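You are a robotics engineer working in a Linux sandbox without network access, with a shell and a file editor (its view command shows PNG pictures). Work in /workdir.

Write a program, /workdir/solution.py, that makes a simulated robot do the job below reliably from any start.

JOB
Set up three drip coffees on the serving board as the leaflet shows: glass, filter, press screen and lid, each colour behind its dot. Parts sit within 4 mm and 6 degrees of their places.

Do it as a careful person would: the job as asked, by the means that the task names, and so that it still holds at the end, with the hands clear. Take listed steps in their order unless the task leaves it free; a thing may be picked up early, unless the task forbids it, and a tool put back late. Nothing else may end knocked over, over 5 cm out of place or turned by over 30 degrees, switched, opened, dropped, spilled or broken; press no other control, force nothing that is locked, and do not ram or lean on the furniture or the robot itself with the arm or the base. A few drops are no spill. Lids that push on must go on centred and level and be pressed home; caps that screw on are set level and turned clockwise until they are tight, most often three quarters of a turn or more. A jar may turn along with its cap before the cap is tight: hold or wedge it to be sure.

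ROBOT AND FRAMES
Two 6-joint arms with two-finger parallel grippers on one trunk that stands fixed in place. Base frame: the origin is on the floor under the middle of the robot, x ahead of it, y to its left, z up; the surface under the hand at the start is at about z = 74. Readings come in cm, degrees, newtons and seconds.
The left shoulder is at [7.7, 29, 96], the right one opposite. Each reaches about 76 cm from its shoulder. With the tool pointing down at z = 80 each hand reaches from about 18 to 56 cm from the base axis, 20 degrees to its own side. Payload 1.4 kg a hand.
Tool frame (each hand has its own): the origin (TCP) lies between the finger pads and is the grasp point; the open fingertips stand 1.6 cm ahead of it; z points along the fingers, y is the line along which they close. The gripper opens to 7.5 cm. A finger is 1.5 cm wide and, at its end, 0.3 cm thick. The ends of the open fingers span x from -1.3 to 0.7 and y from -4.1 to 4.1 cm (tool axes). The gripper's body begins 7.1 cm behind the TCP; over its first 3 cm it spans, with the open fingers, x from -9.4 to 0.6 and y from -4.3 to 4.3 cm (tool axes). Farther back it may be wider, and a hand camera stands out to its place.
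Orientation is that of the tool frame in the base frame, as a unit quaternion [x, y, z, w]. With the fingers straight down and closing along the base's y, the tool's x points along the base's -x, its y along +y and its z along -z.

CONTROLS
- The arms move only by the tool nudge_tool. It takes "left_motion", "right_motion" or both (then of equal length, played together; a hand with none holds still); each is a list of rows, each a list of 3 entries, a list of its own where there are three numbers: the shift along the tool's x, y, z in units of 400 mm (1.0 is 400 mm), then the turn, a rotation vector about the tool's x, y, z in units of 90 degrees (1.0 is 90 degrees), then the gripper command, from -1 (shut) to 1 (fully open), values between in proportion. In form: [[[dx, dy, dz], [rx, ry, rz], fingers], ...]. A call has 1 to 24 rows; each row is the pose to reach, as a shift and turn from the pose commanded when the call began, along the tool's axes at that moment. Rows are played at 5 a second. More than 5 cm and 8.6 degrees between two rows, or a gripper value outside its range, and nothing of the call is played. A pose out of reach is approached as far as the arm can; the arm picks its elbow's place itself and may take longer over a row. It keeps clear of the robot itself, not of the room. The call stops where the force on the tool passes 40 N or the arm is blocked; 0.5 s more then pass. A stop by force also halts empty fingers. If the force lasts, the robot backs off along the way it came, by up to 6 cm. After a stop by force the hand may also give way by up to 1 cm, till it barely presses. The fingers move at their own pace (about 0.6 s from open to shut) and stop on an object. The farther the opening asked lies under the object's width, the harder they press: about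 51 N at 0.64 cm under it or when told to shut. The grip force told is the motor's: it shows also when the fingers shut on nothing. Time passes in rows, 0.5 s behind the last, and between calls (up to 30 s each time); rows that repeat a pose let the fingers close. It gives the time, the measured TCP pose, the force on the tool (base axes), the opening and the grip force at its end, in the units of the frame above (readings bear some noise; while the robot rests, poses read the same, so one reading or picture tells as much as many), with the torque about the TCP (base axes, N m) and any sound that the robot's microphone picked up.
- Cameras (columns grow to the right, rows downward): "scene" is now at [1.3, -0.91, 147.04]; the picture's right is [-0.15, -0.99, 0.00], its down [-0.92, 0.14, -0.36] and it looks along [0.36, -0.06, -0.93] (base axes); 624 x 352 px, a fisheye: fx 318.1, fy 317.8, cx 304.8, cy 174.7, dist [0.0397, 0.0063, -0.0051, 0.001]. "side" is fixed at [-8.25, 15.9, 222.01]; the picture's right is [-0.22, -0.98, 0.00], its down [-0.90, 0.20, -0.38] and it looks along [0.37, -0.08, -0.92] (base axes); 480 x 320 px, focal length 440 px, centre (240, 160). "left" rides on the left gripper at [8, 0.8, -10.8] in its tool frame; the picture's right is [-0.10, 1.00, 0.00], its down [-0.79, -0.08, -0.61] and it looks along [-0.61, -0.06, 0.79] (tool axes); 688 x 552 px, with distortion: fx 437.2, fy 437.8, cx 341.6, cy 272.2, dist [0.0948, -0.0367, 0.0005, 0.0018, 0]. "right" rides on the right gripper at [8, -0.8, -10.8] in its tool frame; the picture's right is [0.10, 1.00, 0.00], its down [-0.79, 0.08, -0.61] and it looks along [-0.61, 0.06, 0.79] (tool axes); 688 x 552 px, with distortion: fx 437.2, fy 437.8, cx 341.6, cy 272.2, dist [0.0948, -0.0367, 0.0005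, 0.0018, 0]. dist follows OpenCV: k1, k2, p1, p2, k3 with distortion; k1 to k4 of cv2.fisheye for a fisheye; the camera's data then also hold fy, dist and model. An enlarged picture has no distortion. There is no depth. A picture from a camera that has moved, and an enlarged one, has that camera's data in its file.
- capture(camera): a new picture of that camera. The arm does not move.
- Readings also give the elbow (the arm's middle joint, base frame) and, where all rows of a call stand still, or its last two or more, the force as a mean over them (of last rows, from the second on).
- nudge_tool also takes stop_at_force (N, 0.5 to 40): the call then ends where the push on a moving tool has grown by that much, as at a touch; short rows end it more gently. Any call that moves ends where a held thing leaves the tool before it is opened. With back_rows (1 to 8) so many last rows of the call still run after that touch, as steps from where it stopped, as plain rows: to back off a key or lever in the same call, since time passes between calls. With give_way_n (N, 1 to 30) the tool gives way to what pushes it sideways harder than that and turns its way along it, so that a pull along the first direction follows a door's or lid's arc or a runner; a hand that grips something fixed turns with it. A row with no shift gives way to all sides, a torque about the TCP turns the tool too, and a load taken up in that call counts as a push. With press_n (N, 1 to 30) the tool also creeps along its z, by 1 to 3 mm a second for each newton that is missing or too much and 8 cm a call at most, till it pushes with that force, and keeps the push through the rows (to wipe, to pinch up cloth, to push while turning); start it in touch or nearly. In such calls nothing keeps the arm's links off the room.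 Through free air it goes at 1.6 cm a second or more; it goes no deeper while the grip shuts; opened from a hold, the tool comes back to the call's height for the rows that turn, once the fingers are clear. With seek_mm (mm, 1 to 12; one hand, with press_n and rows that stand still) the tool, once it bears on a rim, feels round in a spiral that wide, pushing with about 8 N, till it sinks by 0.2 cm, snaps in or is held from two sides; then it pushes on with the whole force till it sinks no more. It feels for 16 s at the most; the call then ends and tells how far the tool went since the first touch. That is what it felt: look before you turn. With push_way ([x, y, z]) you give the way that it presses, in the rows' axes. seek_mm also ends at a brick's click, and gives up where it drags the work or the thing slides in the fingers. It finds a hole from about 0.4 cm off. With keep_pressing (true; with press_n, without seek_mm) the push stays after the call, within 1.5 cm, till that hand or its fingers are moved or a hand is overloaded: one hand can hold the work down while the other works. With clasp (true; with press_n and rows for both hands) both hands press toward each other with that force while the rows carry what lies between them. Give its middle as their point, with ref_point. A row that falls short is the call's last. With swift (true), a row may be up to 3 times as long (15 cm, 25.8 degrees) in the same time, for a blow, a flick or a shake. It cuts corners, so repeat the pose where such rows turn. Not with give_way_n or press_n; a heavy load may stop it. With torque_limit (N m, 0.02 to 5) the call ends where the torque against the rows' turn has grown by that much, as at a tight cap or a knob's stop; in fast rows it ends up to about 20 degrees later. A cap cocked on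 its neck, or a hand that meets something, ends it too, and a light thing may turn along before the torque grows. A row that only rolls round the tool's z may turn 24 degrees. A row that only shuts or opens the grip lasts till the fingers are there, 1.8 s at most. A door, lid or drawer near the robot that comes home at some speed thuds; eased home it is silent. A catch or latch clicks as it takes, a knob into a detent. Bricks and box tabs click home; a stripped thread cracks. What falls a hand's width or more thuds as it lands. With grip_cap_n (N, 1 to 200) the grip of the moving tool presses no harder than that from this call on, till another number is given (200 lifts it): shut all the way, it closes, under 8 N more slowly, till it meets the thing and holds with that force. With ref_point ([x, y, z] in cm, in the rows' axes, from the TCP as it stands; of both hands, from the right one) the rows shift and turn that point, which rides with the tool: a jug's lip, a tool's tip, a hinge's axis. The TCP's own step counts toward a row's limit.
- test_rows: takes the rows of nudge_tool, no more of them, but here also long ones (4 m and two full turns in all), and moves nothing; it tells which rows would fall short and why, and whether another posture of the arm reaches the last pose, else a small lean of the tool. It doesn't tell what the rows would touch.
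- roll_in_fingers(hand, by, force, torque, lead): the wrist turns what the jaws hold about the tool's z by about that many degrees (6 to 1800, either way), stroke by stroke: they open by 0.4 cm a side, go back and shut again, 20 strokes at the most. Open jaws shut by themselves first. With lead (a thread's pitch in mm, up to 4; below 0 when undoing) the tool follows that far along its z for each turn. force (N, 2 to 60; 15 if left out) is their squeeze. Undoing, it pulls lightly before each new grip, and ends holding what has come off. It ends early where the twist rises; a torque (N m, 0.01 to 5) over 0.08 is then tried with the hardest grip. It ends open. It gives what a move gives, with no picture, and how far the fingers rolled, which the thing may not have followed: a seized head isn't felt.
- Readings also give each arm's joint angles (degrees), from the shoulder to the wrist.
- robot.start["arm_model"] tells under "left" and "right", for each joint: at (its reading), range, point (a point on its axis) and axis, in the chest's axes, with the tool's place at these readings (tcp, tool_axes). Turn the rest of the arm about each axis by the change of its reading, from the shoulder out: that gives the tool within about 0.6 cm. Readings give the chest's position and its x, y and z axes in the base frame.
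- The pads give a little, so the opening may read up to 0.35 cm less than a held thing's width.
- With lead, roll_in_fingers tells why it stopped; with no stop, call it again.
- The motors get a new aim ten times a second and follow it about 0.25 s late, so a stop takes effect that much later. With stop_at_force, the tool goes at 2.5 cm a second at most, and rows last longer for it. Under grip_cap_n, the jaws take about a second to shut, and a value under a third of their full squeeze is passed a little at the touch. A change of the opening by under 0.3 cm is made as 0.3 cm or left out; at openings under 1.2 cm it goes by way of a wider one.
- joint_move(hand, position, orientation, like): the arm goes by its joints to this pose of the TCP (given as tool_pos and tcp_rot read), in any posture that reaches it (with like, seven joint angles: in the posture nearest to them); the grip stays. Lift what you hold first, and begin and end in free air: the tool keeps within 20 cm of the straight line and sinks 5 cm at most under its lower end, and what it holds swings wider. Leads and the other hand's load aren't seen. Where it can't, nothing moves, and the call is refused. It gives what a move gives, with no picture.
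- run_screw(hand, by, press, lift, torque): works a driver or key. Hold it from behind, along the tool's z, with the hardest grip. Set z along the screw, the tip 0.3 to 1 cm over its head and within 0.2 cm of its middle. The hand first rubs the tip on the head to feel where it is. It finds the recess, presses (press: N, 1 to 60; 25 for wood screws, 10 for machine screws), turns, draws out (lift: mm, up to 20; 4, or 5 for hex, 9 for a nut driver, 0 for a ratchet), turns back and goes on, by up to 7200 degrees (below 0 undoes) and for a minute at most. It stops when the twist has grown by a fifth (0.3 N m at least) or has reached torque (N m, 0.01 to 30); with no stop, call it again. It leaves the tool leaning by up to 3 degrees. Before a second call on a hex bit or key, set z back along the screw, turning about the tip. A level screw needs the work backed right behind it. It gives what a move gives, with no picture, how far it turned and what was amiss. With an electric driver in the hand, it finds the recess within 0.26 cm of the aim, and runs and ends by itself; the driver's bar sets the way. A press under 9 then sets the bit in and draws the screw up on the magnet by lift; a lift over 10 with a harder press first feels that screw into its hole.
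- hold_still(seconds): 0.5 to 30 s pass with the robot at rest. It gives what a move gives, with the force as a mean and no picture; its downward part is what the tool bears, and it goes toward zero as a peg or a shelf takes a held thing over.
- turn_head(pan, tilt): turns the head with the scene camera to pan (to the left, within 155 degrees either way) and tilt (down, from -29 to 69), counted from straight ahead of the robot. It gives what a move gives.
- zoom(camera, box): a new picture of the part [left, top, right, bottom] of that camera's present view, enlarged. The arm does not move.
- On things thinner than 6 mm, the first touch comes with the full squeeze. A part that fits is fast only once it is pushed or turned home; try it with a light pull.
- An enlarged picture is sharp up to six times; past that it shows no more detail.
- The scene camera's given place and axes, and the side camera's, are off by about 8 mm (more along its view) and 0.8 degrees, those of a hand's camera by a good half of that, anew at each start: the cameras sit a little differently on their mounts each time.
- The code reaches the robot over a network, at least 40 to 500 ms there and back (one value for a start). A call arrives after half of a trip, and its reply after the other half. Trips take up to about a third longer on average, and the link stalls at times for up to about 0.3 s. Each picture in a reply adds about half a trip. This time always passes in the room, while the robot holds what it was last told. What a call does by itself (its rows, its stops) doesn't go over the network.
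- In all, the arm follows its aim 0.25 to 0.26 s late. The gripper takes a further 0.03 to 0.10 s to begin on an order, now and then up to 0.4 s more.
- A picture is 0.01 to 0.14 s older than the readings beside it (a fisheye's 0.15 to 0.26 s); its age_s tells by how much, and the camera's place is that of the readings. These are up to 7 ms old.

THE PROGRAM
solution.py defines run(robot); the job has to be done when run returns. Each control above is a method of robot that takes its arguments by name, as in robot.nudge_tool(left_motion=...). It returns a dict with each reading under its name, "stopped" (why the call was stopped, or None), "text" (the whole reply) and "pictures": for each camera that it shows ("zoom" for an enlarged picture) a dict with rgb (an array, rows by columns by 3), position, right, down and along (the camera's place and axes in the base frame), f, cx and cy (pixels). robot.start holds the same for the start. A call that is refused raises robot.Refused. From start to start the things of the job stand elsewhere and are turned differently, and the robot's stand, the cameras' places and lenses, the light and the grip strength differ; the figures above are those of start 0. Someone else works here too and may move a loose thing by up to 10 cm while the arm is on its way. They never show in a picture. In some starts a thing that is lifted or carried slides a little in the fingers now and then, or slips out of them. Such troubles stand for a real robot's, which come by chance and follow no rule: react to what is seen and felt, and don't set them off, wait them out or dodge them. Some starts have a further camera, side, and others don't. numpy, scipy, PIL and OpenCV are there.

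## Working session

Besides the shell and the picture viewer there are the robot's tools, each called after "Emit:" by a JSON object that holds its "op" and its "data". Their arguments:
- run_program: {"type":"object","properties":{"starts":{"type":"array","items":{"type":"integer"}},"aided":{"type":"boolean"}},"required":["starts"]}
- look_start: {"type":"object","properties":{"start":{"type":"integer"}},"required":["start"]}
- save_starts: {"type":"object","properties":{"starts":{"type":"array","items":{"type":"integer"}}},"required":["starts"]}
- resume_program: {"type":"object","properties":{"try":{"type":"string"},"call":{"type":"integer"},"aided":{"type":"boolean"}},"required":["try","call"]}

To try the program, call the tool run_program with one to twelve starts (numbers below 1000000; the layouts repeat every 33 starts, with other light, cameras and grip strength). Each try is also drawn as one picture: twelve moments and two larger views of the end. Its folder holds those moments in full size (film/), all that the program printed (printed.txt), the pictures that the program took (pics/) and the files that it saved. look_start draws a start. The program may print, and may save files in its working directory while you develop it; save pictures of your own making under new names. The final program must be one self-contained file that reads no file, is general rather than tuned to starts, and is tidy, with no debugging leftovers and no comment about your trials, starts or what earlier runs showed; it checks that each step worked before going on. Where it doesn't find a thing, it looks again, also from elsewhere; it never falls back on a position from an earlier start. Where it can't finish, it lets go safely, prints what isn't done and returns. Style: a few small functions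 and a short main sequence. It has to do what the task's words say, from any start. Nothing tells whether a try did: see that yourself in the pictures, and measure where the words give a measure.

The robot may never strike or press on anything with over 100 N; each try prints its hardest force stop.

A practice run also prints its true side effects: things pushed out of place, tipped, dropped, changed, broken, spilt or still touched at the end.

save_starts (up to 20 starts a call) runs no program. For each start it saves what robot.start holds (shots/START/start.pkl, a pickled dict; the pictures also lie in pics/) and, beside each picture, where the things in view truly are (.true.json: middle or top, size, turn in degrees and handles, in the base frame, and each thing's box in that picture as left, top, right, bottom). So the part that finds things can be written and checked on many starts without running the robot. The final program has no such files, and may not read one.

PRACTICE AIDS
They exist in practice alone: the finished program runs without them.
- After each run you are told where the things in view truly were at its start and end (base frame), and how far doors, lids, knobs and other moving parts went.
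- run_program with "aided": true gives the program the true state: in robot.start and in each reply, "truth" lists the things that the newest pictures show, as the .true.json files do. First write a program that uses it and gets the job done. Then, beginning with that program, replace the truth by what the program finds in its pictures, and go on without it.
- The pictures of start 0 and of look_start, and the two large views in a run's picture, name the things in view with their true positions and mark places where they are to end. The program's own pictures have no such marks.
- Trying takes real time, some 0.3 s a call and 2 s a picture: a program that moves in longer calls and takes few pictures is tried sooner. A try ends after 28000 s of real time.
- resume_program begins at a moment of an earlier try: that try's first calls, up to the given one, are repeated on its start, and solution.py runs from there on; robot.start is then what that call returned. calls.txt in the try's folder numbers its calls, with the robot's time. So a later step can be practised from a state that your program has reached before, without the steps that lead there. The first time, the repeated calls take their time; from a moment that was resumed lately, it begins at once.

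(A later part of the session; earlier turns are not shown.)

```bash
cd /workdir; ls; wc -l src/*; cat build.sh; cat src/10_shapes.py src/20_vision.py
```

```text
build.sh
dev
pics
runs
shots
solution.py
src
start0
tmp
  228 src/10_shapes.py
  234 src/20_vision.py
  172 src/30_survey.py
  134 src/40_arm.py
  148 src/50_plan.py
  158 src/60_hands.py
  208 src/70_job.py
 1282 total
#!/bin/sh
cd /workdir
if [ "$1" = final ]; then cat src/*.py > solution.py; else cat src/*.py dev/debug.py > solution.py; fi
python3 -c "import solution"
"""Set up three drip coffees: glasses, filters, press screens and lids, in the leaflet's order.

All parts are round, so they are found by matching the outlines of their known shapes to the
edges in a picture. The head camera lays out the table and checks every step; the hand cameras
steer each grasp and each placing. Lengths are in cm, angles in degrees, poses are 4 x 4.
"""
from collections import namedtuple
from contextlib import suppress
from dataclasses import dataclass, replace
from functools import cached_property
from itertools import compress, islice, product

import cv2
import numpy as np
from numpy.linalg import inv, norm
from scipy.spatial.transform import Rotation


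class Setback(Exception):
    """A step went wrong in a way that a fresh look at the table may mend."""


# ---------------------------------------------------------------- shapes

TABLE, LEAFLET_CLEAR = 74.0, 59.0
UP = np.array([0.0, 0.0, 1.0])
HUES = {"red": 0.0, "yellow": 45.0, "blue": 218.0}
ORDER, COLOURED, KNOBBED = ("glass", "filter", "screen", "lid"), ("filter", "lid"), ("screen", "lid")

# hull: (radius, height) from the foot up.
# rings: (radius, height, side, half); side 1 is darker inside, -1 darker outside, 0 either;
#        half 1 shows only toward the viewer, -1 only against the background, 0 all round.
# walls: (radius, height, radius, height, side) of the stretches whose silhouette shows.
# leans: those at which it comes to rest when fallen; under: further rings that show then.
Shape = namedtuple("Shape", "hull rings walls leans under")
SHAPES = {
    "glass": Shape(
        [(2.2, 0), (2.4, 0.2), (2.9, 7.5)],
        [(2.9, 7.5, 1, 0), (2.62, 7.5, -1, 0), (2.4, 0.2, 0, 1)],
        [(2.41, 0.3, 2.88, 7.2, 0)],
        [86], [(2.2, 0.8, 0, 1), (2.2, 1.95, 0, -1)]),
    "filter": Shape(
        [(2.1, 0), (2.37, 0.25), (2.37, 0.59), (3.6, 0.6), (3.9, 0.8), (3.81, 0.9), (2.67, 0.91), (2.67, 5.45),
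         (2.76, 5.55), (2.76, 5.8)],
        [(2.54, 5.8, 1, 0), (2.76, 5.77, 0, -1), (3.9, 0.8, 0, 0), (3.81, 0.9, 0, 0)],
        [(2.67, 1.2, 2.67, 5.4, 0)],
        [103], [(2.37, 0.25, 0, 0)]),
    "screen": Shape(
        [(2.1, 0), (2.3, 0.12), (2.3, 0.6), (0.3, 0.61), (0.3, 1.8), (0.68, 2.0), (0.68, 3.1), (0.6, 3.2)],
        [(2.32, 0.6, 0, 0), (2.16, 0.6, 0, 0), (2.3, 0.12, 0, 1), (0.6, 3.2, 0, -1)],
        [(0.3, 0.7, 0.3, 1.8, 0), (0.68, 2.0, 0.68, 3.1, 0)],
        [123], []),
    "lid": Shape(
        [(2.15, 0), (2.33, 0.2), (2.33, 0.6), (2.88, 0.61), (2.9, 0.83), (2.0, 1.1), (0.55, 1.3),
         (0.72, 1.65), (0.72, 2.7), (0.65, 2.8)],
        [(2.9, 0.83, 0, 0), (2.88, 0.61, 0, 1), (0.66, 2.8, 1, -1)],
        [(0.72, 1.65, 0.72, 2.7, 1)],
        [139, 180], [(2.33, 0.2, 0, 0), (2.1, 0, 0, 0)]),
}
COFFEE, MILK = 2.4, 2.0
BOARD_HALF, BOARD_TOP = np.array([6.0, 15.75]), 2.2
RECESSES = [(1.0, 10.5), (1.0, 0.0), (1.0, -10.5)]
RECESS_RADIUS, DOT_RADIUS, DOT_X = 2.61, 1.05, -4.25

# Silhouette of one finger in the tool frame, y counted outward from its pad.
FINGER = np.array([
    (0.63, 2.40, -5.2), (0.63, 1.90, -3.8), (0.64, 1.35, -2.5), (0.65, 0.93, -1.5),
    (0.65, 0.66, -0.5), (0.66, 0.49, 0.5), (0.66, 0.31, 1.45), (0.6, 0.29, 1.6), (0.6, 0.04, 1.6),
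    (-0.49, 0.0, 1.3), (-1.52, 0.02, 0.3), (-2.59, 0.06, -1.0), (-4.27, 0.10, -2.5)])


def pose_of(place=(0, 0, 0), axes=np.eye(3)):
    pose = np.eye(4)
    pose[:3, :3], pose[:3, 3] = axes, place
    return pose


def turn(vector):
    return Rotation.from_rotvec(vector, degrees=True).as_matrix()


def spin_of(pose):
    return Rotation.from_matrix(pose[:3, :3]).as_rotvec(degrees=True)


def about(pivot, axes, shift=0.0):
    """The motion that turns about a point and then shifts."""
    return pose_of(pivot - axes @ pivot + shift, axes)


def apply(pose, points):
    return np.asarray(points, float) @ pose[:3, :3].T + pose[:3, 3]


def unit(vectors):
    return vectors / (norm(vectors, axis=-1, keepdims=True) + 1e-9)


def lean_between(a, b):
    """The turn, as a rotation vector, that brings the upright axis of pose a onto that of pose b."""
    axis = np.cross(a[:3, 2], b[:3, 2])
    return unit(axis) * np.degrees(np.arctan2(norm(axis), a[:3, 2] @ b[:3, 2]))


def bearing(vector):
    return np.degrees(np.arctan2(vector[1], vector[0]))


def ring(radius, height, side=0, middle=(0, 0), toward=0.0, span=360):
    """Edge samples of a level arc, as rows of point, tangent and dark side."""
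    count = max(6, int(radius * span / 12))
    angle = np.radians(toward + span * ((np.arange(count) + 0.5) / count - 0.5))
    cos, sin, one = np.cos(angle), np.sin(angle), np.ones(count)
    return np.c_[middle[0] + radius * cos, middle[1] + radius * sin, height * one,
                 -sin, cos, 0 * one, side * one]


def line(start, end, side=0):
    """Edge samples of a straight edge; side 1 is darker on its left."""
    way = np.subtract(end, start)
    count = max(2, int(norm(way) / 0.25))
    points = start + ((np.arange(count) + 0.5) / count)[:, None] * way
    return np.c_[points, np.tile([*unit(way), side], (count, 1))]


def round_edges(shape, eye, fallen):
    toward = bearing(eye)
    edges = [ring(r, z, side, toward=toward + 180 * (half < 0), span=170 if half else 360) if eye[2] > z
             else ring(r, z, -side, toward=toward, span=170 if half < 0 else 360)
             for r, z, side, half in shape.rings + (shape.under if fallen else [])]
    for r0, z0, r1, z1, side in shape.walls:
        level = r0 + (r1 - r0) * (eye[2] - z0) / (z1 - z0)
        graze = np.arccos(np.clip(level / norm(eye[:2]), -1, 1))
        for sign in (1, -1):
            angle = np.radians(toward) + sign * graze
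            out = np.array([np.cos(angle), np.sin(angle), 0])
            edges.append(line(r0 * out + z0 * UP, r1 * out + z1 * UP, side * sign))
    return edges


def board_edges(eye):
    corners = [np.r_[BOARD_HALF * s, BOARD_TOP] for s in ((-1, -1), (1, -1), (1, 1), (-1, 1))]
    edges = [line(a, b, int(np.cross(b - a, eye - a)[2] > 0))
             for a, b in zip(corners, corners[1:] + corners[:1])]
    for x, y in RECESSES:
        edges += [ring(RECESS_RADIUS, BOARD_TOP, 1, (x, y)), ring(DOT_RADIUS, BOARD_TOP, 0, (DOT_X, y))]
    return edges


def board_hides(points, eye, margin):
    """Which points lie under the board's top and do not show through a recess."""
    depth = BOARD_TOP - points[:, 2:]
    through = points[:, :2] + (eye - points)[:, :2] * depth / (eye[2] - points[:, 2:])
    walled = norm(through[:, None] - RECESSES, axis=2).min(1) > RECESS_RADIUS - margin
    return (depth[:, 0] > 0.1) & (abs(through) < BOARD_HALF + margin).all(1) & walled


def finger_outlines(gap):
    return [(FINGER + [0, gap / 2, 0]) * [1, sign, 1] for sign in (1, -1)]


@dataclass(eq=False)
class Thing:
    """A part, the board or a pair of open fingers; a part's origin is the middle of its foot."""
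    kind: str
    pose: np.ndarray
    colour: str = ""
    fallen: bool = False

    @property
    def place(self):
        return self.pose[:3, 3]

    @property
    def size(self):
        """Radius and height of a part."""
        return np.max(SHAPES[self.kind].hull, axis=0)

    @property
    def middle(self):
        return apply(self.pose, self.size[1] / 2 * UP)

    @property
    def span(self):
        """Heights of a part's lowest and highest point."""
        radii, heights = np.transpose(SHAPES[self.kind].hull)
        axis, rim = self.place[2] + heights * self.pose[2, 2], radii * norm(self.pose[2, :2])
        return (axis - rim).min(), (axis + rim).max()

    @property
    def lean(self):
        return np.degrees(np.arctan2(norm(self.pose[:2, 2]), self.pose[2, 2]))

    def moved(self, motion):
        return replace(self, pose=motion @ self.pose)

    def edges(self, eye):
        eye = apply(inv(self.pose), eye)
        if self.kind == "board":
            edges = board_edges(eye)
        elif self.kind == "fingers":
            edges = [line(a, b, side) for outline, side in zip(finger_outlines(7.5), (1, -1))
                     for a, b in zip(outline, outline[1:])]
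        else:
            edges = round_edges(SHAPES[self.kind], eye, self.fallen)
        edges = np.vstack(edges)
        return np.c_[apply(self.pose, edges[:, :3]), edges[:, 3:6] @ self.pose[:3, :3].T, edges[:, 6]]

    def hides(self, points, eye, margin):
        """Which points this thing, grown by the margin, hides from the eye."""
        points, eye = apply(inv(self.pose), points), apply(inv(self.pose), eye)
        hidden = np.zeros(len(points), bool)
        if self.kind not in SHAPES:
            return board_hides(points, eye, margin) if self.kind == "board" else hidden
        rays, middle = unit(eye - points), UP * self.size[1] / 2
        near = norm(np.cross(middle - points, rays), axis=1) < 5.5
        points, rays = points[near], rays[near]
        lengths = ((middle - points) * rays).sum(1)[:, None] + np.arange(-5, 5, 0.15)
        path = points[:, None] + np.clip(lengths, 0.1, norm(eye - points, axis=1)[:, None])[..., None] * rays[:, None]
        radii, heights = np.transpose(SHAPES[self.kind].hull)
        out = np.hypot(path[..., 0], path[..., 1])
        solid = out < np.interp(path[..., 2], heights, radii + margin, 0, 0)
        if self.kind == "filter":
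            solid &= (out > 2.4) | (path[..., 2] < COFFEE)
        elif self.kind == "glass" and self.fallen:
            solid &= points[:, 2:] > MILK
        hidden[near] = solid.any(1)
        return hidden

# ---------------------------------------------------------------- matching outlines to pictures

# share of the outline that lies on edges; merit is that less a toll for an unlikely motion
Match = namedtuple("Match", "motion share merit")


def camera_pose(picture):
    axes = np.transpose([picture["right"], picture["down"], picture["along"]])
    return pose_of(picture["position"], Rotation.from_matrix(axes).as_matrix())


def to_pixels(picture, points):
    """Pixels of points given in the camera's own frame."""
    depth = np.maximum(points[..., 2], 1e-3)
    x, y = points[..., 0] / depth, points[..., 1] / depth
    r2 = x * x + y * y + 1e-12
    if picture.get("model") == "fisheye":
        angle = np.arctan(np.sqrt(r2))
        gain = angle * np.polyval([*picture["dist"][::-1], 1], angle ** 2) / np.sqrt(r2)
        x, y = x * gain, y * gain
    elif "dist" in picture:
        k1, k2, p1, p2, k3 = picture["dist"]
        gain = np.polyval([k3, k2, k1, 1], np.minimum(r2, 1.5))
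        x, y = (x * gain + 2 * p1 * x * y + p2 * (r2 + 2 * x * x),
                y * gain + 2 * p2 * x * y + p1 * (r2 + 2 * y * y))
    return np.stack([x * picture["f"] + picture["cx"],
                     y * picture.get("fy", picture["f"]) + picture["cy"]], -1)


def sample(image, pixels):
    pixels = pixels.astype(np.float32)
    return cv2.remap(image, pixels[..., 0], pixels[..., 1], cv2.INTER_LINEAR, borderMode=cv2.BORDER_REPLICATE)


class View:
    """A picture, the pose of its camera, and the pixels that the gripper leaves free."""

    def __init__(self, picture, pose):
        self.picture, self.pose = picture, pose
        self.image = cv2.GaussianBlur(picture["rgb"].astype(np.float32), (0, 0), 0.8)
        self.free = np.pad(np.ones(np.subtract(self.image.shape[:2], 6), np.uint8), 3)

    @property
    def eye(self):
        return self.pose[:3, 3]

    def pixels(self, points):
        return to_pixels(self.picture, apply(inv(self.pose), points))

    def scale(self, point):
        """Pixels per cm at a point."""
        return self.picture["f"] / max(apply(inv(self.pose), point)[2], 1.0)

    def shows(self, points):
        return sample(self.free, self.pixels(points)[None])[0] > 0 if len(points) else np.zeros(0, bool)

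    def outline(self, things, others=()):
        """The edge samples of the things that lie in the picture and that no thing hides."""
        found = []
        for thing in things:
            edges = thing.edges(self.eye)
            edges = edges[self.shows(edges[:, :3])]
            for other in (*things, *others):
                edges = edges[~other.hides(edges[:, :3], self.eye, -0.04 if other is thing else 0.12)]
            found.append(edges)
        return np.vstack(found)

    def trace(self, edges):
        """Pixels of edge samples, and the unit normals that point to their left."""
        pixels = self.pixels(edges[:, :3])
        along = unit(self.pixels(edges[:, :3] + 0.01 * edges[:, 3:6]) - pixels)
        return pixels, along[:, ::-1] * [1, -1]

    @cached_property
    def edge_maps(self):
        """Edge evidence at half size for 16 directions: darker that way, then either way."""
        small = cv2.pyrDown(self.image)
        level = cv2.GaussianBlur(small.mean(2), (0, 0), 3)[..., None] + 40
        gx, gy = (cv2.Sobel(small, -1, *d) / level for d in ((1, 0), (0, 1)))
        maps = np.zeros((32, *small.shape[:2]), np.float32)
        for k, angle in enumerate(np.arange(16) * np.pi / 8):
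            across = gx * np.float32(np.cos(angle)) + gy * np.float32(np.sin(angle))
            slant = norm(gy * np.float32(np.cos(angle)) - gx * np.float32(np.sin(angle)), axis=2)
            for index, step in ((k, -across.sum(2) / 3 ** 0.5), (k + 16, norm(across, axis=2))):
                step = np.maximum(step - slant, 0)
                maps[index] = cv2.dilate(step / (step + 0.5), np.ones((3, 3)))
        maps[:, self.free[::2, ::2] == 0] = 0.15
        return maps

    def best_shifts(self, edges, reach):
        """Scores and pixel shifts of the best overlays of the edges within reach pixels, well apart."""
        pixels, normals = self.trace(edges)
        normals = normals * np.where(edges[:, 6:] < 0, -1, 1)
        kinds = np.round(np.arctan2(normals[:, 1], normals[:, 0]) * 8 / np.pi).astype(int) % 16
        half = int(reach / 2) + 1
        _, height, width = self.edge_maps.shape
        total = np.full((2 * half + 1, 2 * half + 1), 0.15 * len(edges), np.float32)
        for kind, (x, y) in zip(kinds + 16 * (edges[:, 6] == 0), np.round(pixels / 2).astype(int) - half):
            x0, y0, x1, y1 = max(x, 0), max(y, 0), min(x + len(total), width), min(y + len(total), height)
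            if x0 < x1 and y0 < y1:
                total[y0 - y:y1 - y, x0 - x:x1 - x] += self.edge_maps[kind, y0:y1, x0:x1] - 0.15
        total += cv2.blur(total, (2, 2))
        while True:
            _, score, _, at = cv2.minMaxLoc(total)
            yield score / 2 / max(len(edges), 1), 2.0 * (np.array(at) - half)
            cv2.circle(total, at, 12, 0, -1)

    def best_shift(self, edges, reach):
        return next(self.best_shifts(edges, reach))

    def nearest_edges(self, edges, reach):
        """For each sample: pixels along its normal to the likeliest edge, and that edge's contrast."""
        pixels, normals = self.trace(edges)
        offsets = np.arange(-reach - 1.5, reach + 1.6, 0.5)
        lines = pixels[:, None] + offsets[:, None] * normals[:, None]
        along = normals[:, None, ::-1] * [1, -1]
        profile = sum(sample(self.image, lines + k * along) for k in (-1.5, 0, 1.5)) / 3
        step = (profile[:, :-4] - profile[:, 4:]) / (profile.mean((1, 2))[:, None, None] + 40)
        side = edges[:, 6:]
        step = np.where(side == 0, norm(step, axis=2), side * step.sum(2) / 3 ** 0.5)
        before, middle, after, offsets = step[:, :-2], step[:, 1:-1], step[:, 2:], offsets[3:-3]
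        peaks = np.where((middle > before) & (middle >= after), np.maximum(middle, 0), 0)
        best = np.arange(len(edges)), (np.sqrt(peaks) * np.exp(-(offsets / reach) ** 2)).argmax(1)
        fine = 0.25 * (before - after) / np.minimum(before - 2 * middle + after, -1e-6)
        return offsets[best[1]] + np.clip(fine[best], -0.5, 0.5), peaks[best]

    def even_share(self, edges):
        """The share of an outline that lies on edges, among its stretches of the worst direction."""
        if len(edges) < 12:
            return 0.0
        (offsets, contrast), (_, normals) = self.nearest_edges(edges, 1.5), self.trace(edges)
        hits = contrast / (contrast + 0.05) * np.exp(-offsets ** 2)
        return np.linalg.eigvals(np.linalg.pinv(normals.T @ normals) @ (normals.T * hits @ normals)).real.min()

    def is_grey(self, points):
        rgb = np.median(sample(self.image, self.pixels(points)[None])[0], axis=0)
        return rgb.min() > max(0.65 * rgb.max(), 18)

    def colour_at(self, points):
        """Name of the colour that most of the points show, or "" if there is none."""
        rgb = sample(self.image, self.pixels(points)[None])
        hue, saturation, _ = cv2.cvtColor(rgb, cv2.COLOR_RGB2HSV)[0].T
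        shares = {name: np.mean((abs((hue - at + 180) % 360 - 180) < 20) & (saturation > 0.4))
                  for name, at in HUES.items()}
        name = max(shares, key=shares.get)
        return name if shares[name] > 0.5 else ""


def moved_edges(edges, motion):
    return np.c_[apply(motion, edges[:, :3]), edges[:, 3:6] @ motion[:3, :3].T, edges[:, 6]]


def refine(view, outline, motion, spread, reaches):
    """Move an outline as one body, from a first motion on, till it lies on the picture's edges.

    spread tells how far off it may be: cm along x, y, z and degrees about them.
    """
    if len(outline) < 12:
        return Match(motion, 0.0, 0.0)
    origin = outline[:, :3].mean(0)
    for reach in reaches:
        edges = moved_edges(outline, motion)
        offsets, contrast = view.nearest_edges(edges, reach)
        pixels, normals = view.trace(edges)
        slopes = ((view.pixels(edges[:, :3] + 0.01 * np.eye(3)[:, None]) - pixels) * normals).sum(2).T / 0.01
        pivot = apply(motion, origin)
        slopes = np.c_[slopes, np.radians(np.cross(edges[:, :3] - pivot, slopes))]
        gone = np.r_[pivot - origin, spin_of(motion)]
        prior, step = 1 / np.square(spread), np.zeros(6)
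        for _ in range(6):
            weights = contrast / (contrast + 0.1) / (1 + ((offsets - slopes @ step) / (reach / 3)) ** 2)
            step = np.linalg.solve(slopes.T * weights @ slopes + np.diag(prior),
                                   slopes.T * weights @ offsets - prior * gone)
        motion = about(pivot, turn(step[3:]), step[:3]) @ motion
    share = np.mean(contrast / (contrast + 0.05) * np.exp(-(offsets - slopes @ step) ** 2))
    return Match(motion, share, share - 0.015 * prior @ (gone + step) ** 2)


def best_match(view, things, others, motions, spread, reaches):
    """The best fit from several first motions, the first of which decides what is in sight."""
    outline = view.outline([thing.moved(motions[0]) for thing in things], others)
    outline = moved_edges(outline, inv(motions[0]))
    return max((refine(view, outline, motion, spread, reaches) for motion in motions), key=lambda match: match.merit)


def first_guesses(view, edges, reach, depth, lean):
    """Motions that lay the edges roughly over the picture's, the best first, and few at any one spot."""
    middle = np.median(edges[:, :3], axis=0)
    ray, scale = unit(middle - view.eye), view.scale(middle)
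    level, guesses, chosen = unit(np.cross(ray, UP)), [], []
    for far, pitch, roll in product(steps(depth, 0.5), steps(lean, 3.0), steps(min(lean, 6.0), 4.0)):
        motion = about(middle, turn(pitch * level + roll * ray), far * ray)
        overlays = view.best_shifts(moved_edges(edges[::len(edges) // 200 + 1], motion), reach * scale)
        for score, shift in islice(overlays, max(int(reach), 1)):
            aim = middle + view.pose[:3, :2] @ shift / scale
            swing = turn(np.degrees(np.cross(ray, unit(aim - view.eye))))
            guesses.append((score, aim, about(view.eye, swing) @ motion))
    for _, aim, motion in sorted(guesses, key=lambda guess: -guess[0]):
        if len(chosen) < 16 and sum(norm(aim - other) < 2 for other, _ in chosen) < 8:
            chosen.append((aim, motion))
    return [motion for _, motion in chosen]


def locate(view, things, others=(), reach=2.0, depth=1.5, lean=4.0, spread=None):
    """Search for the things around where they are thought to be, then refine the best guesses.

    They may be reach cm off across the view, depth cm along it, and lean by lean degrees.
    """
    edges = view.outline(things, others)
    if len(edges) < 12:
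        return Match(np.eye(4), 0.0, 0.0)
    yaw = lean if things[-1].kind == "board" or things[-1].lean > 15 else 0.2
    spread = spread or [max(reach, depth)] * 3 + [lean, lean, yaw]
    starts = first_guesses(view, edges, reach, depth, lean) + [np.eye(4)]
    match = best_match(view, things, others, starts, spread, (5, 3, 2))
    middle = np.median(edges[:, :3], axis=0)
    ray = unit(middle - view.eye)
    level = unit(np.cross(ray, UP))
    down = 3 * np.cross(ray, level) / view.scale(middle)
    for _ in range(3):
        pivot, last = apply(match.motion, middle), match
        hops = [about(pivot, turn(pitch * min(lean, 2.0) * level), far * ray + drop * down)
                for far, pitch, drop in product((0, -0.4, 0.4), (0, -1, 1), (0, -1, 1)) if abs(pitch) + abs(drop) < 2]
        match = best_match(view, things, others, [hop @ match.motion for hop in hops], spread, (3, 2, 1.5))
        if match.merit < last.merit + 0.02:
            break
    return best_match(view, things, others, [match.motion], spread, (2, 1.5, 1.5))


def steps(limit, step):
    count = int(np.ceil(limit / step - 0.3))
    return step * np.arange(-count, count + 1)
```

```bash
cd /workdir; cat src/30_survey.py
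```

```text
# ---------------------------------------------------------------- finding things on the table

UPRIGHT, LEANING, FALLEN = [3, 3, 0.02, 0.1, 0.1, 0.1], [3, 3, 0.1, 4, 4, 0.1], [3, 3, 0.05, 0.5, 0.5, 8]
LEAST_SHARE = {"filter": 0.42, "glass": 0.46, "lid": 0.55, "screen": 0.42}


def slide_to(view, thing, shift):
    """The motion along the table that moves a thing's picture by so many pixels."""
    ray = thing.place + view.pose[:3, :2] @ shift / view.scale(thing.place) - view.eye
    return pose_of(view.eye + ray * (thing.place[2] - view.eye[2]) / ray[2] - thing.place)


def board_guesses(view):
    """The likeliest place of the board at each of several distances."""
    for x in (40, 47, 54, 61):
        guesses = []
        for y, yaw in product(range(-18, 19, 9), range(-24, 25, 3)):
            board = Thing("board", pose_of((x, y, TABLE), turn(yaw * UP)))
            score, shift = view.best_shift(board.edges(view.eye)[::6], 5 * view.scale(board.place))
            guesses.append((score, board.moved(slide_to(view, board, shift))))
        yield max(guesses, key=lambda guess: guess[0])[1]


def find_board(view, guesses, load, slack):
    """The board; load stands on it, in its frame, and slack scales its height and lean."""
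    fits = []
    for board in guesses:
        match = locate(view, [board], [part.moved(board.pose) for part in load], 1.5, 3 * slack, 2 * slack,
                       spread=[3, 3, 3 * slack, 2 * slack, 2 * slack, 3])
        fits.append((match.share, board.moved(match.motion)))
    share, board = max(fits, key=lambda fit: fit[0])
    if share < 0.48:
        raise Setback("the board is not found")
    return board


def dot_colours(view, board):
    colours = [view.colour_at(apply(board.pose, ring(0.5, BOARD_TOP, 0, (DOT_X, y))[:, :3])) for _, y in RECESSES]
    if sorted(colours) != sorted(HUES):
        raise Setback("the dots cannot be told apart")
    return colours


def shown_colour(view, part):
    """The colour of a filter's wall or of a lid's top."""
    toward = bearing(apply(inv(part.pose), view.eye))
    spots = (ring(2.7, 3.0, toward=toward, span=100) if part.kind == "filter"
             else ring(2.0, 1.17, toward=toward, span=200))
    return view.colour_at(apply(part.pose, spots[:, :3]))


def shows_knob(view, part):
    return view.is_grey(apply(part.pose, ring(0.3, part.size[1])[:, :3]))


def seen_at(view, part, others):
    """The part as the head sees it in or near its seat, or None."""
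    upright = locate(view, [part], others, 0.6, 0.0, 0.0, spread=[0.5, 0.5, 0.01, 0.05, 0.05, 0.05])
    leaning = locate(view, [part], others, 1.2, 0.0, 6.0, spread=[0.5, 0.5, 0.15, 5.0, 5.0, 0.2])
    match = leaning if leaning.merit > upright.merit + 0.05 else upright
    seen = part.moved(match.motion)
    if part.kind in KNOBBED and not shows_knob(view, seen):
        return None
    fits = match.share > (0.56 if part.kind == "lid" else 0.38)
    return seen if fits and (not part.colour or shown_colour(view, seen) == part.colour) else None


def resting(kind, spot, ground, lean, heading):
    """A part with its middle over a spot, leaning toward a heading."""
    part = Thing(kind, pose_of(axes=turn(heading * UP) @ turn((0, lean, 0))), fallen=lean > 80)
    return part.moved(pose_of(np.r_[spot[:2] - part.middle[:2], ground - part.span[0]]))


def resting_places(kind, board, fallen):
    """A grid of places with the ways in which a part may rest there: upright, on the board's edge or fallen."""
    spots = [np.array([x, y, TABLE]) for x, y in product(range(24, 84, 6), range(-66, 67, 6))]
    spots += [apply(board.pose, (x, y, BOARD_TOP)) for x, y in product((-4, 3), range(-15, 16, 5))]
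    if fallen:
        return [[resting(kind, spot, spot[2], *way) for way in product(SHAPES[kind].leans, range(0, 360, 10))]
                for spot in spots if spot[0] < LEAFLET_CLEAR + 4]
    places = [[resting(kind, spot, spot[2], 0, 0)] for spot in spots]
    for out in np.array([(1, 0, 0), (-1, 0, 0), (0, 1, 0), (0, -1, 0)]) if kind in KNOBBED else []:
        along, heading = np.cross(UP, out), bearing(board.pose[:3, :3] @ out)
        for far in steps(abs(along[:2]) @ BOARD_HALF, 5):
            spot = apply(board.pose, out * (abs(out[:2]) @ BOARD_HALF + 2) + along * far)
            places.append([resting(kind, spot, TABLE, lean, heading) for lean in (32, 44, 56)])
    return places


def rough_places(view, places):
    """For each place the few ways of resting whose outline finds edges near by, moved onto them."""
    for ways in places:
        overlays = [(*view.best_shift(view.outline([part])[::2], 3.8 * view.scale(part.place)), part) for part in ways]
        for score, shift, part in sorted(overlays, key=lambda overlay: -overlay[0])[:3]:
            if score > 0.25:
                yield part.moved(slide_to(view, part, shift))


def candidates(view, places, known):
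    """Parts that may rest near these places, with how well each fits."""
    for part in rough_places(view, places):
        _, shift = view.best_shift(view.outline([part], known)[::2], 1.2 * view.scale(part.place))
        starts = [slide_to(view, part, shift + nudge) for nudge in ((0, 0), (0, 3), (0, -3))]
        spread = FALLEN if part.fallen else LEANING if part.lean > 15 else UPRIGHT
        match = best_match(view, [part], known, starts, spread, (3, 2, 1.5, 1.5))
        part = part.moved(match.motion)
        share = view.even_share(view.outline([part], known)) if part.fallen else match.share
        if share > (0.35 if part.fallen else LEAST_SHARE[part.kind]):
            part.colour = shown_colour(view, part) if part.kind in COLOURED else ""
            steel = part.kind != "screen" or view.is_grey(apply(part.pose, ring(1.5, 0.3)[:, :3]))
            knob = part.kind != "lid" or part.fallen or shows_knob(view, part)
            if steel and knob and view.shows(part.edges(view.eye)[:, :3]).mean() > 0.7:
                yield share, part, view


def stands_free(part, things, margin):
    """Whether a part keeps a margin from the things; a raised or leaning part has to rest on the board."""
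    def keeps_off(thing):
        if thing.kind != "board":
            return norm((thing.middle - part.middle)[:2]) - thing.size[0] > part.size[0] + margin
        past_edge = (abs(apply(inv(thing.pose), part.middle)[:2]) - BOARD_HALF).max()
        if part.span[0] > TABLE + BOARD_TOP / 2:
            return past_edge < 0
        return 0.8 < past_edge < 3.6 if part.lean > 15 and not part.fallen else past_edge > part.size[0] + margin

    return all(map(keeps_off, things))


def find_parts(views, wanted, known, fallen=False):
    """Those of the wanted (kind, colour) pairs that the views show beside the known things, the board first."""
    wanted, found = list(wanted), []
    for kind in [kind for kind in LEAST_SHARE if kind in dict(wanted)]:
        places, options = resting_places(kind, known[0], fallen), []
        spots = [ways[0].middle for ways in places]
        off_centre = [abs(view.pixels(spots) / view.free.shape[::-1] - 0.5).max(1) for view in views]
        for k, view in enumerate(views):
            options += candidates(view, compress(places, (np.argmin(off_centre, 0) == k) & (off_centre[k] < 0.5)), known)
        for _, part, view in sorted(options, key=lambda option: -option[0]):
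            if ((kind, part.colour) in wanted and stands_free(part, known + found, -1.2)
                    and len(view.outline([part], known + found)) > 0.5 * len(view.outline([part]))):
                wanted.remove((kind, part.colour))
                found.append(part)
    return found


class Head:
    def __init__(self, robot):
        self.robot, self.mount, self.pan, self.scene = robot, np.eye(4), None, None

    def views(self, pan, aims, half):
        """Enlarged views round the aims, reaching half pixels of the plain picture to each side."""
        if pan != self.pan:
            self.robot.turn_head(pan=pan, tilt=58)
            self.pan, self.scene = pan, self.robot.capture(camera="scene")["pictures"]["scene"]
        scene = self.scene
        middles = View(scene, camera_pose(scene) @ self.mount).pixels(aims)
        views = []
        for x, y in np.clip(middles, half, np.subtract(scene["rgb"].shape[1::-1], half)).tolist():
            picture = self.robot.zoom(camera="scene", box=[x - half, y - half, x + half, y + half])["pictures"]["zoom"]
            views.append(View(picture, camera_pose(picture) @ self.mount))
        return views

    def level(self, views, board):
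        """Correct the camera's pose so that the board lies flat on the table; gives the board."""
        fix = about(views[0].eye, turn(np.degrees(np.cross(board.pose[:3, 2], UP))))
        fix = pose_of(UP * (TABLE - apply(fix, board.place)[2])) @ fix
        self.mount = self.mount @ inv(views[0].pose) @ fix @ views[0].pose
        for view in views:
            view.pose = fix @ view.pose
        return board.moved(fix)
```

```bash
cd /workdir; cat src/40_arm.py src/50_plan.py
```

```text
# ---------------------------------------------------------------- an arm with its camera

FULL_STRETCH, WRIST = 51.35, (-4.4, 0, -16.67)


def tool_axes(heading, tilt):
    """Fingers pointing down, then tilted forward along a heading; they close level."""
    return Rotation.from_euler("ZY", [heading, 180 - tilt], degrees=True).as_matrix()


def between(start, goal, share):
    return about(start[:3, 3], turn(share * spin_of(goal @ inv(start))), share * (goal - start)[:3, 3]) @ start


def apart(a, b):
    """Distance and angle between two poses."""
    return norm((a - b)[:3, 3]), norm(spin_of(inv(a) @ b))


def steps_along(corners, pace, swing):
    """Poses on the straight lines through the corners, at most pace cm and swing degrees apart."""
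    poses = []
    for start, goal in zip(corners, corners[1:]):
        count = int(max(np.divide(apart(start, goal), (pace, swing))) + 0.99)
        poses += [between(start, goal, (k + 1) / count) for k in range(count)]
    return poses or corners[-1:]


def shifted(pose, shift):
    return pose_of(shift) @ pose


class Arm:
    """Poses are where the tool truly is: the motors' reading plus the error that the camera saw."""

    def __init__(self, robot, name):
        self.robot, self.name = robot, name
        self.side = 1 if name == "left" else -1
        self.shoulder = np.array([6.0, 30.0 * self.side, 96.0])
        self.rest = pose_of((22, 48 * self.side, 98), tool_axes(40 * self.side, 10))
        self.ready = pose_of((44, 22 * self.side, 94), tool_axes(-12 * self.side, 27))
        self.error = np.eye(4)
        self.opening = 7.5
        self.held = self.source = None
        self.note(robot.start)
        self.mount = self.given_mount = None

    def note(self, reply):
        axes = Rotation.from_quat(reply[self.name + "_tcp_rot"]).as_matrix()
        self.reading = pose_of(reply[self.name + "_tool_pos"], axes)
        self.gap = reply[self.name + "_finger_gap"]

    @property
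    def pose(self):
        return about(self.reading[:3, 3], self.error[:3, :3], self.error[:3, 3]) @ self.reading

    def correct(self, motion):
        """Take in that fixed things appeared moved by this motion, if the arm can be that far off."""
        true = inv(motion) @ self.pose
        distance, angle = apart(true, self.reading)
        if distance < 3.2 and angle < 12:
            self.error = pose_of((true - self.reading)[:3, 3], true[:3, :3] @ self.reading[:3, :3].T)
        return distance < 3.2 and angle < 12

    def look(self):
        picture = self.robot.capture(camera=self.name)["pictures"][self.name]
        self.reading = camera_pose(picture) @ inv(self.given_mount)
        view = View(picture, self.pose @ self.mount)
        for outline in finger_outlines(self.gap):
            corners = np.vstack([outline, outline[0] - 2 * UP, outline[-1] + (-4, 0, -4)])
            hull = cv2.convexHull(view.pixels(apply(self.pose, corners)).astype(np.int32))
            cv2.fillPoly(view.free, [hull], 0)
            cv2.polylines(view.free, [hull], True, 0, 9)
        view.free[int(view.pixels(apply(self.pose, (0.7, 0, -6.0)))[1]):] = 0
        return view

    def calibrate(self):
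        """Find how the camera sits on the gripper from the outline of the open fingers."""
        self.set_fingers(7.5)
        picture = self.robot.capture(camera=self.name)["pictures"][self.name]
        self.mount = self.given_mount = inv(self.reading) @ camera_pose(picture)
        view, fingers = View(picture, self.mount), Thing("fingers", np.eye(4))
        match = locate(view, [fingers], reach=1.6, depth=1.2, lean=0, spread=[0.7] * 6)
        if match.share > 0.35:
            self.mount = inv(match.motion) @ self.mount

    def as_read(self, pose):
        return pose_of(pose[:3, 3] - self.error[:3, 3], self.error[:3, :3].T @ pose[:3, :3])

    def stretch(self, pose):
        """Distance from the shoulder to the wrist's first joint."""
        pose = self.as_read(pose)
        wrist = apply(pose, WRIST)
        out = unit((wrist - self.shoulder) * (1, 1, 0))
        along = unit(out * (pose[:3, 2] @ out) + UP * pose[2, 2])
        return norm(wrist - 7.38 * along - self.shoulder - 2 * out)

    def within_reach(self, pose):
        """The pose, drawn toward the shoulder as far as the arm's length asks."""
        for _ in range(3):
            excess = max(self.stretch(pose) - FULL_STRETCH, 0)
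            pose = shifted(pose, excess * unit((self.shoulder - pose[:3, 3]) * (1, 1, 0)))
        return pose

    def rows(self, poses):
        moves = [inv(self.reading) @ self.as_read(self.within_reach(pose)) for pose in poses]
        return {self.name + "_motion": [[(move[:3, 3] / 40).tolist(), (spin_of(move) / 90).tolist(),
                                         self.opening / 3.75 - 1] for move in moves]}

    def reaches(self, first, second):
        return "fall short" not in self.robot.test_rows(**self.rows([self.ready, first, self.ready, second]))["text"]

    def move(self, *goals, pace=4.0):
        """Go along straight lines through the goals, at pace cm a row, easing out at the end."""
        poses = [self.pose] + steps_along([self.pose, *goals], pace, 7)
        poses[-1:] = [between(poses[-2], poses[-1], 0.7), poses[-1]]
        for first in range(1, len(poses), 24):
            part = poses[first:first + 24]
            reply = self.robot.nudge_tool(**self.rows(part))
            self.note(reply)
            if reply["stopped"] or apart(self.pose, self.within_reach(part[-1]))[0] > 0.9 and first + 24 < len(poses):
                raise Setback(f"the {self.name} arm did not get there ({reply['stopped'] or 'out of reach'})")

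    def settle(self, goal, tolerance):
        """Make up for what the joints' friction leaves undone; the height counts half."""
        for _ in range(6):
            if norm((goal - self.pose)[:3, 3] * (1, 1, 0.5)) > tolerance:
                self.move(goal, pace=0.6)

    def set_fingers(self, opening, **options):
        self.opening = opening
        self.note(self.robot.nudge_tool(**self.rows([self.pose] * 5), **options))


# ---------------------------------------------------------------- planning

# Heights of the grasp over the part's foot, the gap read there, the openings with and without room to spare,
# the foot's height over the foot of what bears the part, and how far the part dips into that.
Grip = namedtuple("Grip", "height highest width wide narrow seat dip")
GRIPS = {"glass": Grip(5.0, 6.5, 5.5, 7.5, 7.5, 1.2, 1.0),
         "filter": Grip(2.9, 5.2, 5.4, 7.5, 7.5, 6.9, 0.6),
         "screen": Grip(2.85, 2.9, 1.3, 4.5, 2.1, COFFEE, 3.4),
         "lid": Grip(2.5, 2.8, 1.4, 4.5, 3.6, 5.2, 0.6)}
# For a fallen part: the height of the grasp, the gap read there, and a lean from which it drops onto its foot.
FALLEN_GRIPS = {"glass": (3.6, 5.25, 20), "filter": (4.2, 5.4, 35), "screen": (0.35, 4.6, 45), "lid": (0.7, 5.8, 60)}
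PAD, CAMERA = np.array([-0.15, 0.0, 0.9]), np.array([8.7, 0.0, -11.7])
CAMERA_CLEAR = 2.2
Plan = namedtuple("Plan", "cost arm part grasp goal release")


def grip_of(part):
    grip, (height, width, _) = GRIPS[part.kind], FALLEN_GRIPS[part.kind]
    return grip._replace(height=height, width=width, wide=7.5, narrow=7.5) if part.fallen else grip


def hand_balls(opening):
    """The gripper, its camera and the wrist as rows of centre and radius, in the tool frame."""
    balls = [(*point, 0.2) for outline in finger_outlines(opening) for point in outline]
    balls += [(x, y, z, 1.2) for x in (-8.5, -4.5, -0.4) for y in (-5, -2.5, 0, 2.5, 5) for z in (-8, -11)]
    return np.array(balls + [(*CAMERA, 2.6), (4.5, 0, -12.0, 2.2), (-4.4, 0, -15, 4.5), (-4.4, 0, -21, 4.5)])


def clearance(balls, pose, obstacles):
    """The least room between the balls, carried to a pose, and the things that stand about."""
    points, room = apply(pose, balls[:, :3]), np.inf
    for thing in obstacles:
        local = apply(inv(thing.pose), points)
        if thing.kind == "board":
            aside, over = (abs(local[:, :2]) - BOARD_HALF).max(1), local[:, 2] - BOARD_TOP
        else:
            radii, heights = np.transpose(SHAPES[thing.kind].hull)
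            widest = np.interp(local[:, 2] - balls[:, 3] - 0.5, heights, np.maximum.accumulate(radii[::-1])[::-1])
            aside = np.hypot(*local[:, :2].T) - widest
            over = np.maximum(local[:, 2] - heights[-1], TABLE - thing.place[2] - local[:, 2])
        room = min(room, (np.hypot(np.maximum(aside, 0), np.maximum(over, 0)) - balls[:, 3]).min())
    return room


def strain(arm, pose, lift, balls, obstacles):
    """What speaks against a tool pose: little room, and little reach left to lift."""
    stretch = arm.stretch(shifted(pose, lift * UP))
    if stretch > FULL_STRETCH or apply(pose, CAMERA)[2] < TABLE + CAMERA_CLEAR - 0.2:
        return np.inf
    room = clearance(balls, pose, obstacles)
    return 4 * max(2.5 - room, 0) ** 2 + 1.5 * max(stretch - 48.5, 0) ** 2 if room > 0.3 else np.inf


def best_hold(arm, part, height, tilt, lift, obstacles):
    """Cost and tool pose of the best way to have the pads round a standing part."""
    middle, lean = apply(part.pose, height * UP), turn(lean_between(np.eye(4), part.pose))
    radial, balls, best = bearing(middle - arm.shoulder), hand_balls(GRIPS[part.kind].narrow), (np.inf, None)
    for swing in sorted(steps(84, 12), key=abs):
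        if abs(swing) / 12 > best[0]:
            break
        axes = lean @ tool_axes(radial + swing, tilt)
        pose = pose_of(middle - axes @ PAD, axes)
        best = min(best, (abs(swing) / 12 + strain(arm, pose, lift, balls, obstacles), pose), key=lambda hold: hold[0])
    return best


def beside(place, things):
    """The things other than the parts stacked at a place."""
    return [thing for thing in things if thing.kind == "board" or norm((thing.place - place)[:2]) > 2]


def plans_for(arm, part, goal, things):
    """The ways in which an arm can bring a part to a goal, holding it at one tilt to its axis.

    Over the board the tilt stays small enough for the hand camera to see the seat.
    """
    grip, others = GRIPS[part.kind], beside(part.place, things)
    for tilt in range(15, 43 if goal[2, 3] > TABLE + 0.5 else 67, 3):
        camera_drop = (tool_axes(0, tilt) @ (PAD - CAMERA))[2]
        height = max(grip.height, camera_drop + CAMERA_CLEAR)
        if height > grip.highest:
            return
        taking, grasp = best_hold(arm, part, height, tilt, 0.5, others)
        if grasp is not None:
            giving, release = best_hold(arm, replace(part, pose=goal), height, tilt, grip.dip + 1.5,
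                                        beside(goal[:3, 3], others))
            if release is not None:
                yield Plan(taking + giving + ((tilt - 27) / 8) ** 2, arm, part, grasp, goal, release)


def holds_at(arm, point, orientations, obstacles):
    """Costs and tool poses with the open pads round a point, for the orientations that the wrist can take."""
    for axes in orientations:
        pose = pose_of(point - axes @ PAD, axes)
        out = unit((apply(pose, WRIST) - arm.shoulder) * (1, 1, 0))
        untwisted = axes[:, 1] @ np.cross(UP, out)
        cost = 3 * (1 - untwisted) + strain(arm, pose, 1.5, hand_balls(7.5), obstacles)
        if untwisted > -0.25 and axes[:, 2] @ out > -0.35 and cost < np.inf:
            yield cost, pose


def rightings(arm, part, spot, obstacles):
    """The ways to swing a fallen part onto its foot at a spot or, at a cost, to lay it there the better way round."""
    (height, _, safe_lean), top, out = FALLEN_GRIPS[part.kind], part.pose[:3, 2], unit((spot - arm.shoulder)[:2])
    tilts = range(-40, 51, 10)
    across = [turn(roll * top) @ tool_axes(bearing(top) + flip, tilt)
              for roll, flip, tilt in product((0, 15, -15), (0, 180), tilts)]
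    level = [tool_axes(bearing(out) + swing, tilt) for swing, tilt in product(steps(90, 30), tilts)]
    for (taking, grasp), (giving, release) in product(holds_at(arm, apply(part.pose, height * UP), across, obstacles),
                                                      holds_at(arm, spot + 3 * UP, level, obstacles)):
        goal = part.moved(release @ inv(grasp))
        drop = (TABLE + 0.1 - goal.span[0]) * UP
        turned = abs(goal.lean - SHAPES[part.kind].leans[0]) < 6 and goal.pose[:2, 2] @ out < 0.15
        if goal.lean < safe_lean or turned:
            cost = taking + giving + 3 * abs(grasp[2, 1]) + (20 if turned else goal.lean / 5)
            yield Plan(cost, arm, part, grasp, shifted(goal.pose, drop), shifted(release, drop))


def drawn_in(arm, pose):
    """The pose, drawn toward the shoulder till it is well in front of the leaflet."""
    out = (pose[:3, 3] - arm.shoulder) * (1, 1, 0)
    return shifted(pose, -out * max(pose[0, 3] - LEAFLET_CLEAR, 0) / max(out[0], 1))


def route(arm, goal, obstacles, lowest=0.0):
    """Waypoints to a goal, or over it, that keep off the shoulder and the leaflet and clear the obstacles."""
    balls, start = hand_balls(max(arm.gap, arm.opening)), arm.pose
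    if arm.held:
        rim = ring(arm.held.size[0] - 0.2, -0.6)[::8, :3]
        balls = np.vstack([balls, np.c_[apply(arm.held.pose, rim), np.full(len(rim), 0.2)]])
    corners = [start, drawn_in(arm, start), drawn_in(arm, goal), goal]
    if apart(start, goal)[1] > 100:
        middle = (corners[1] + corners[2])[:3, 3] / 2
        corners.insert(2, pose_of(middle, tool_axes(bearing(middle - arm.shoulder), 15)))
    nearest = min(33, *(norm((pose[:3, 3] - arm.shoulder)[:2]) for pose in (start, goal)))
    path, heights = [], []
    for pose in [start] + steps_along(corners, 2.5, 6):
        out = (pose[:3, 3] - arm.shoulder) * (1, 1, 0)
        path.append(shifted(pose, unit(out) * max(nearest - norm(out), 0) - pose[2, 3] * UP))
        height = max(pose[2, 3], lowest)
        while height < 104 and clearance(balls, arm.within_reach(shifted(path[-1], height * UP)), obstacles) < 2.2:
            height += 0.7
        heights.append(height)
    index = np.arange(len(path))
    slopes = 2.0 * np.maximum(abs(index[:, None] - index) - 1, 0)
    return [shifted(pose, height * UP) for pose, height in zip(path, (heights - slopes).max(1))]
```

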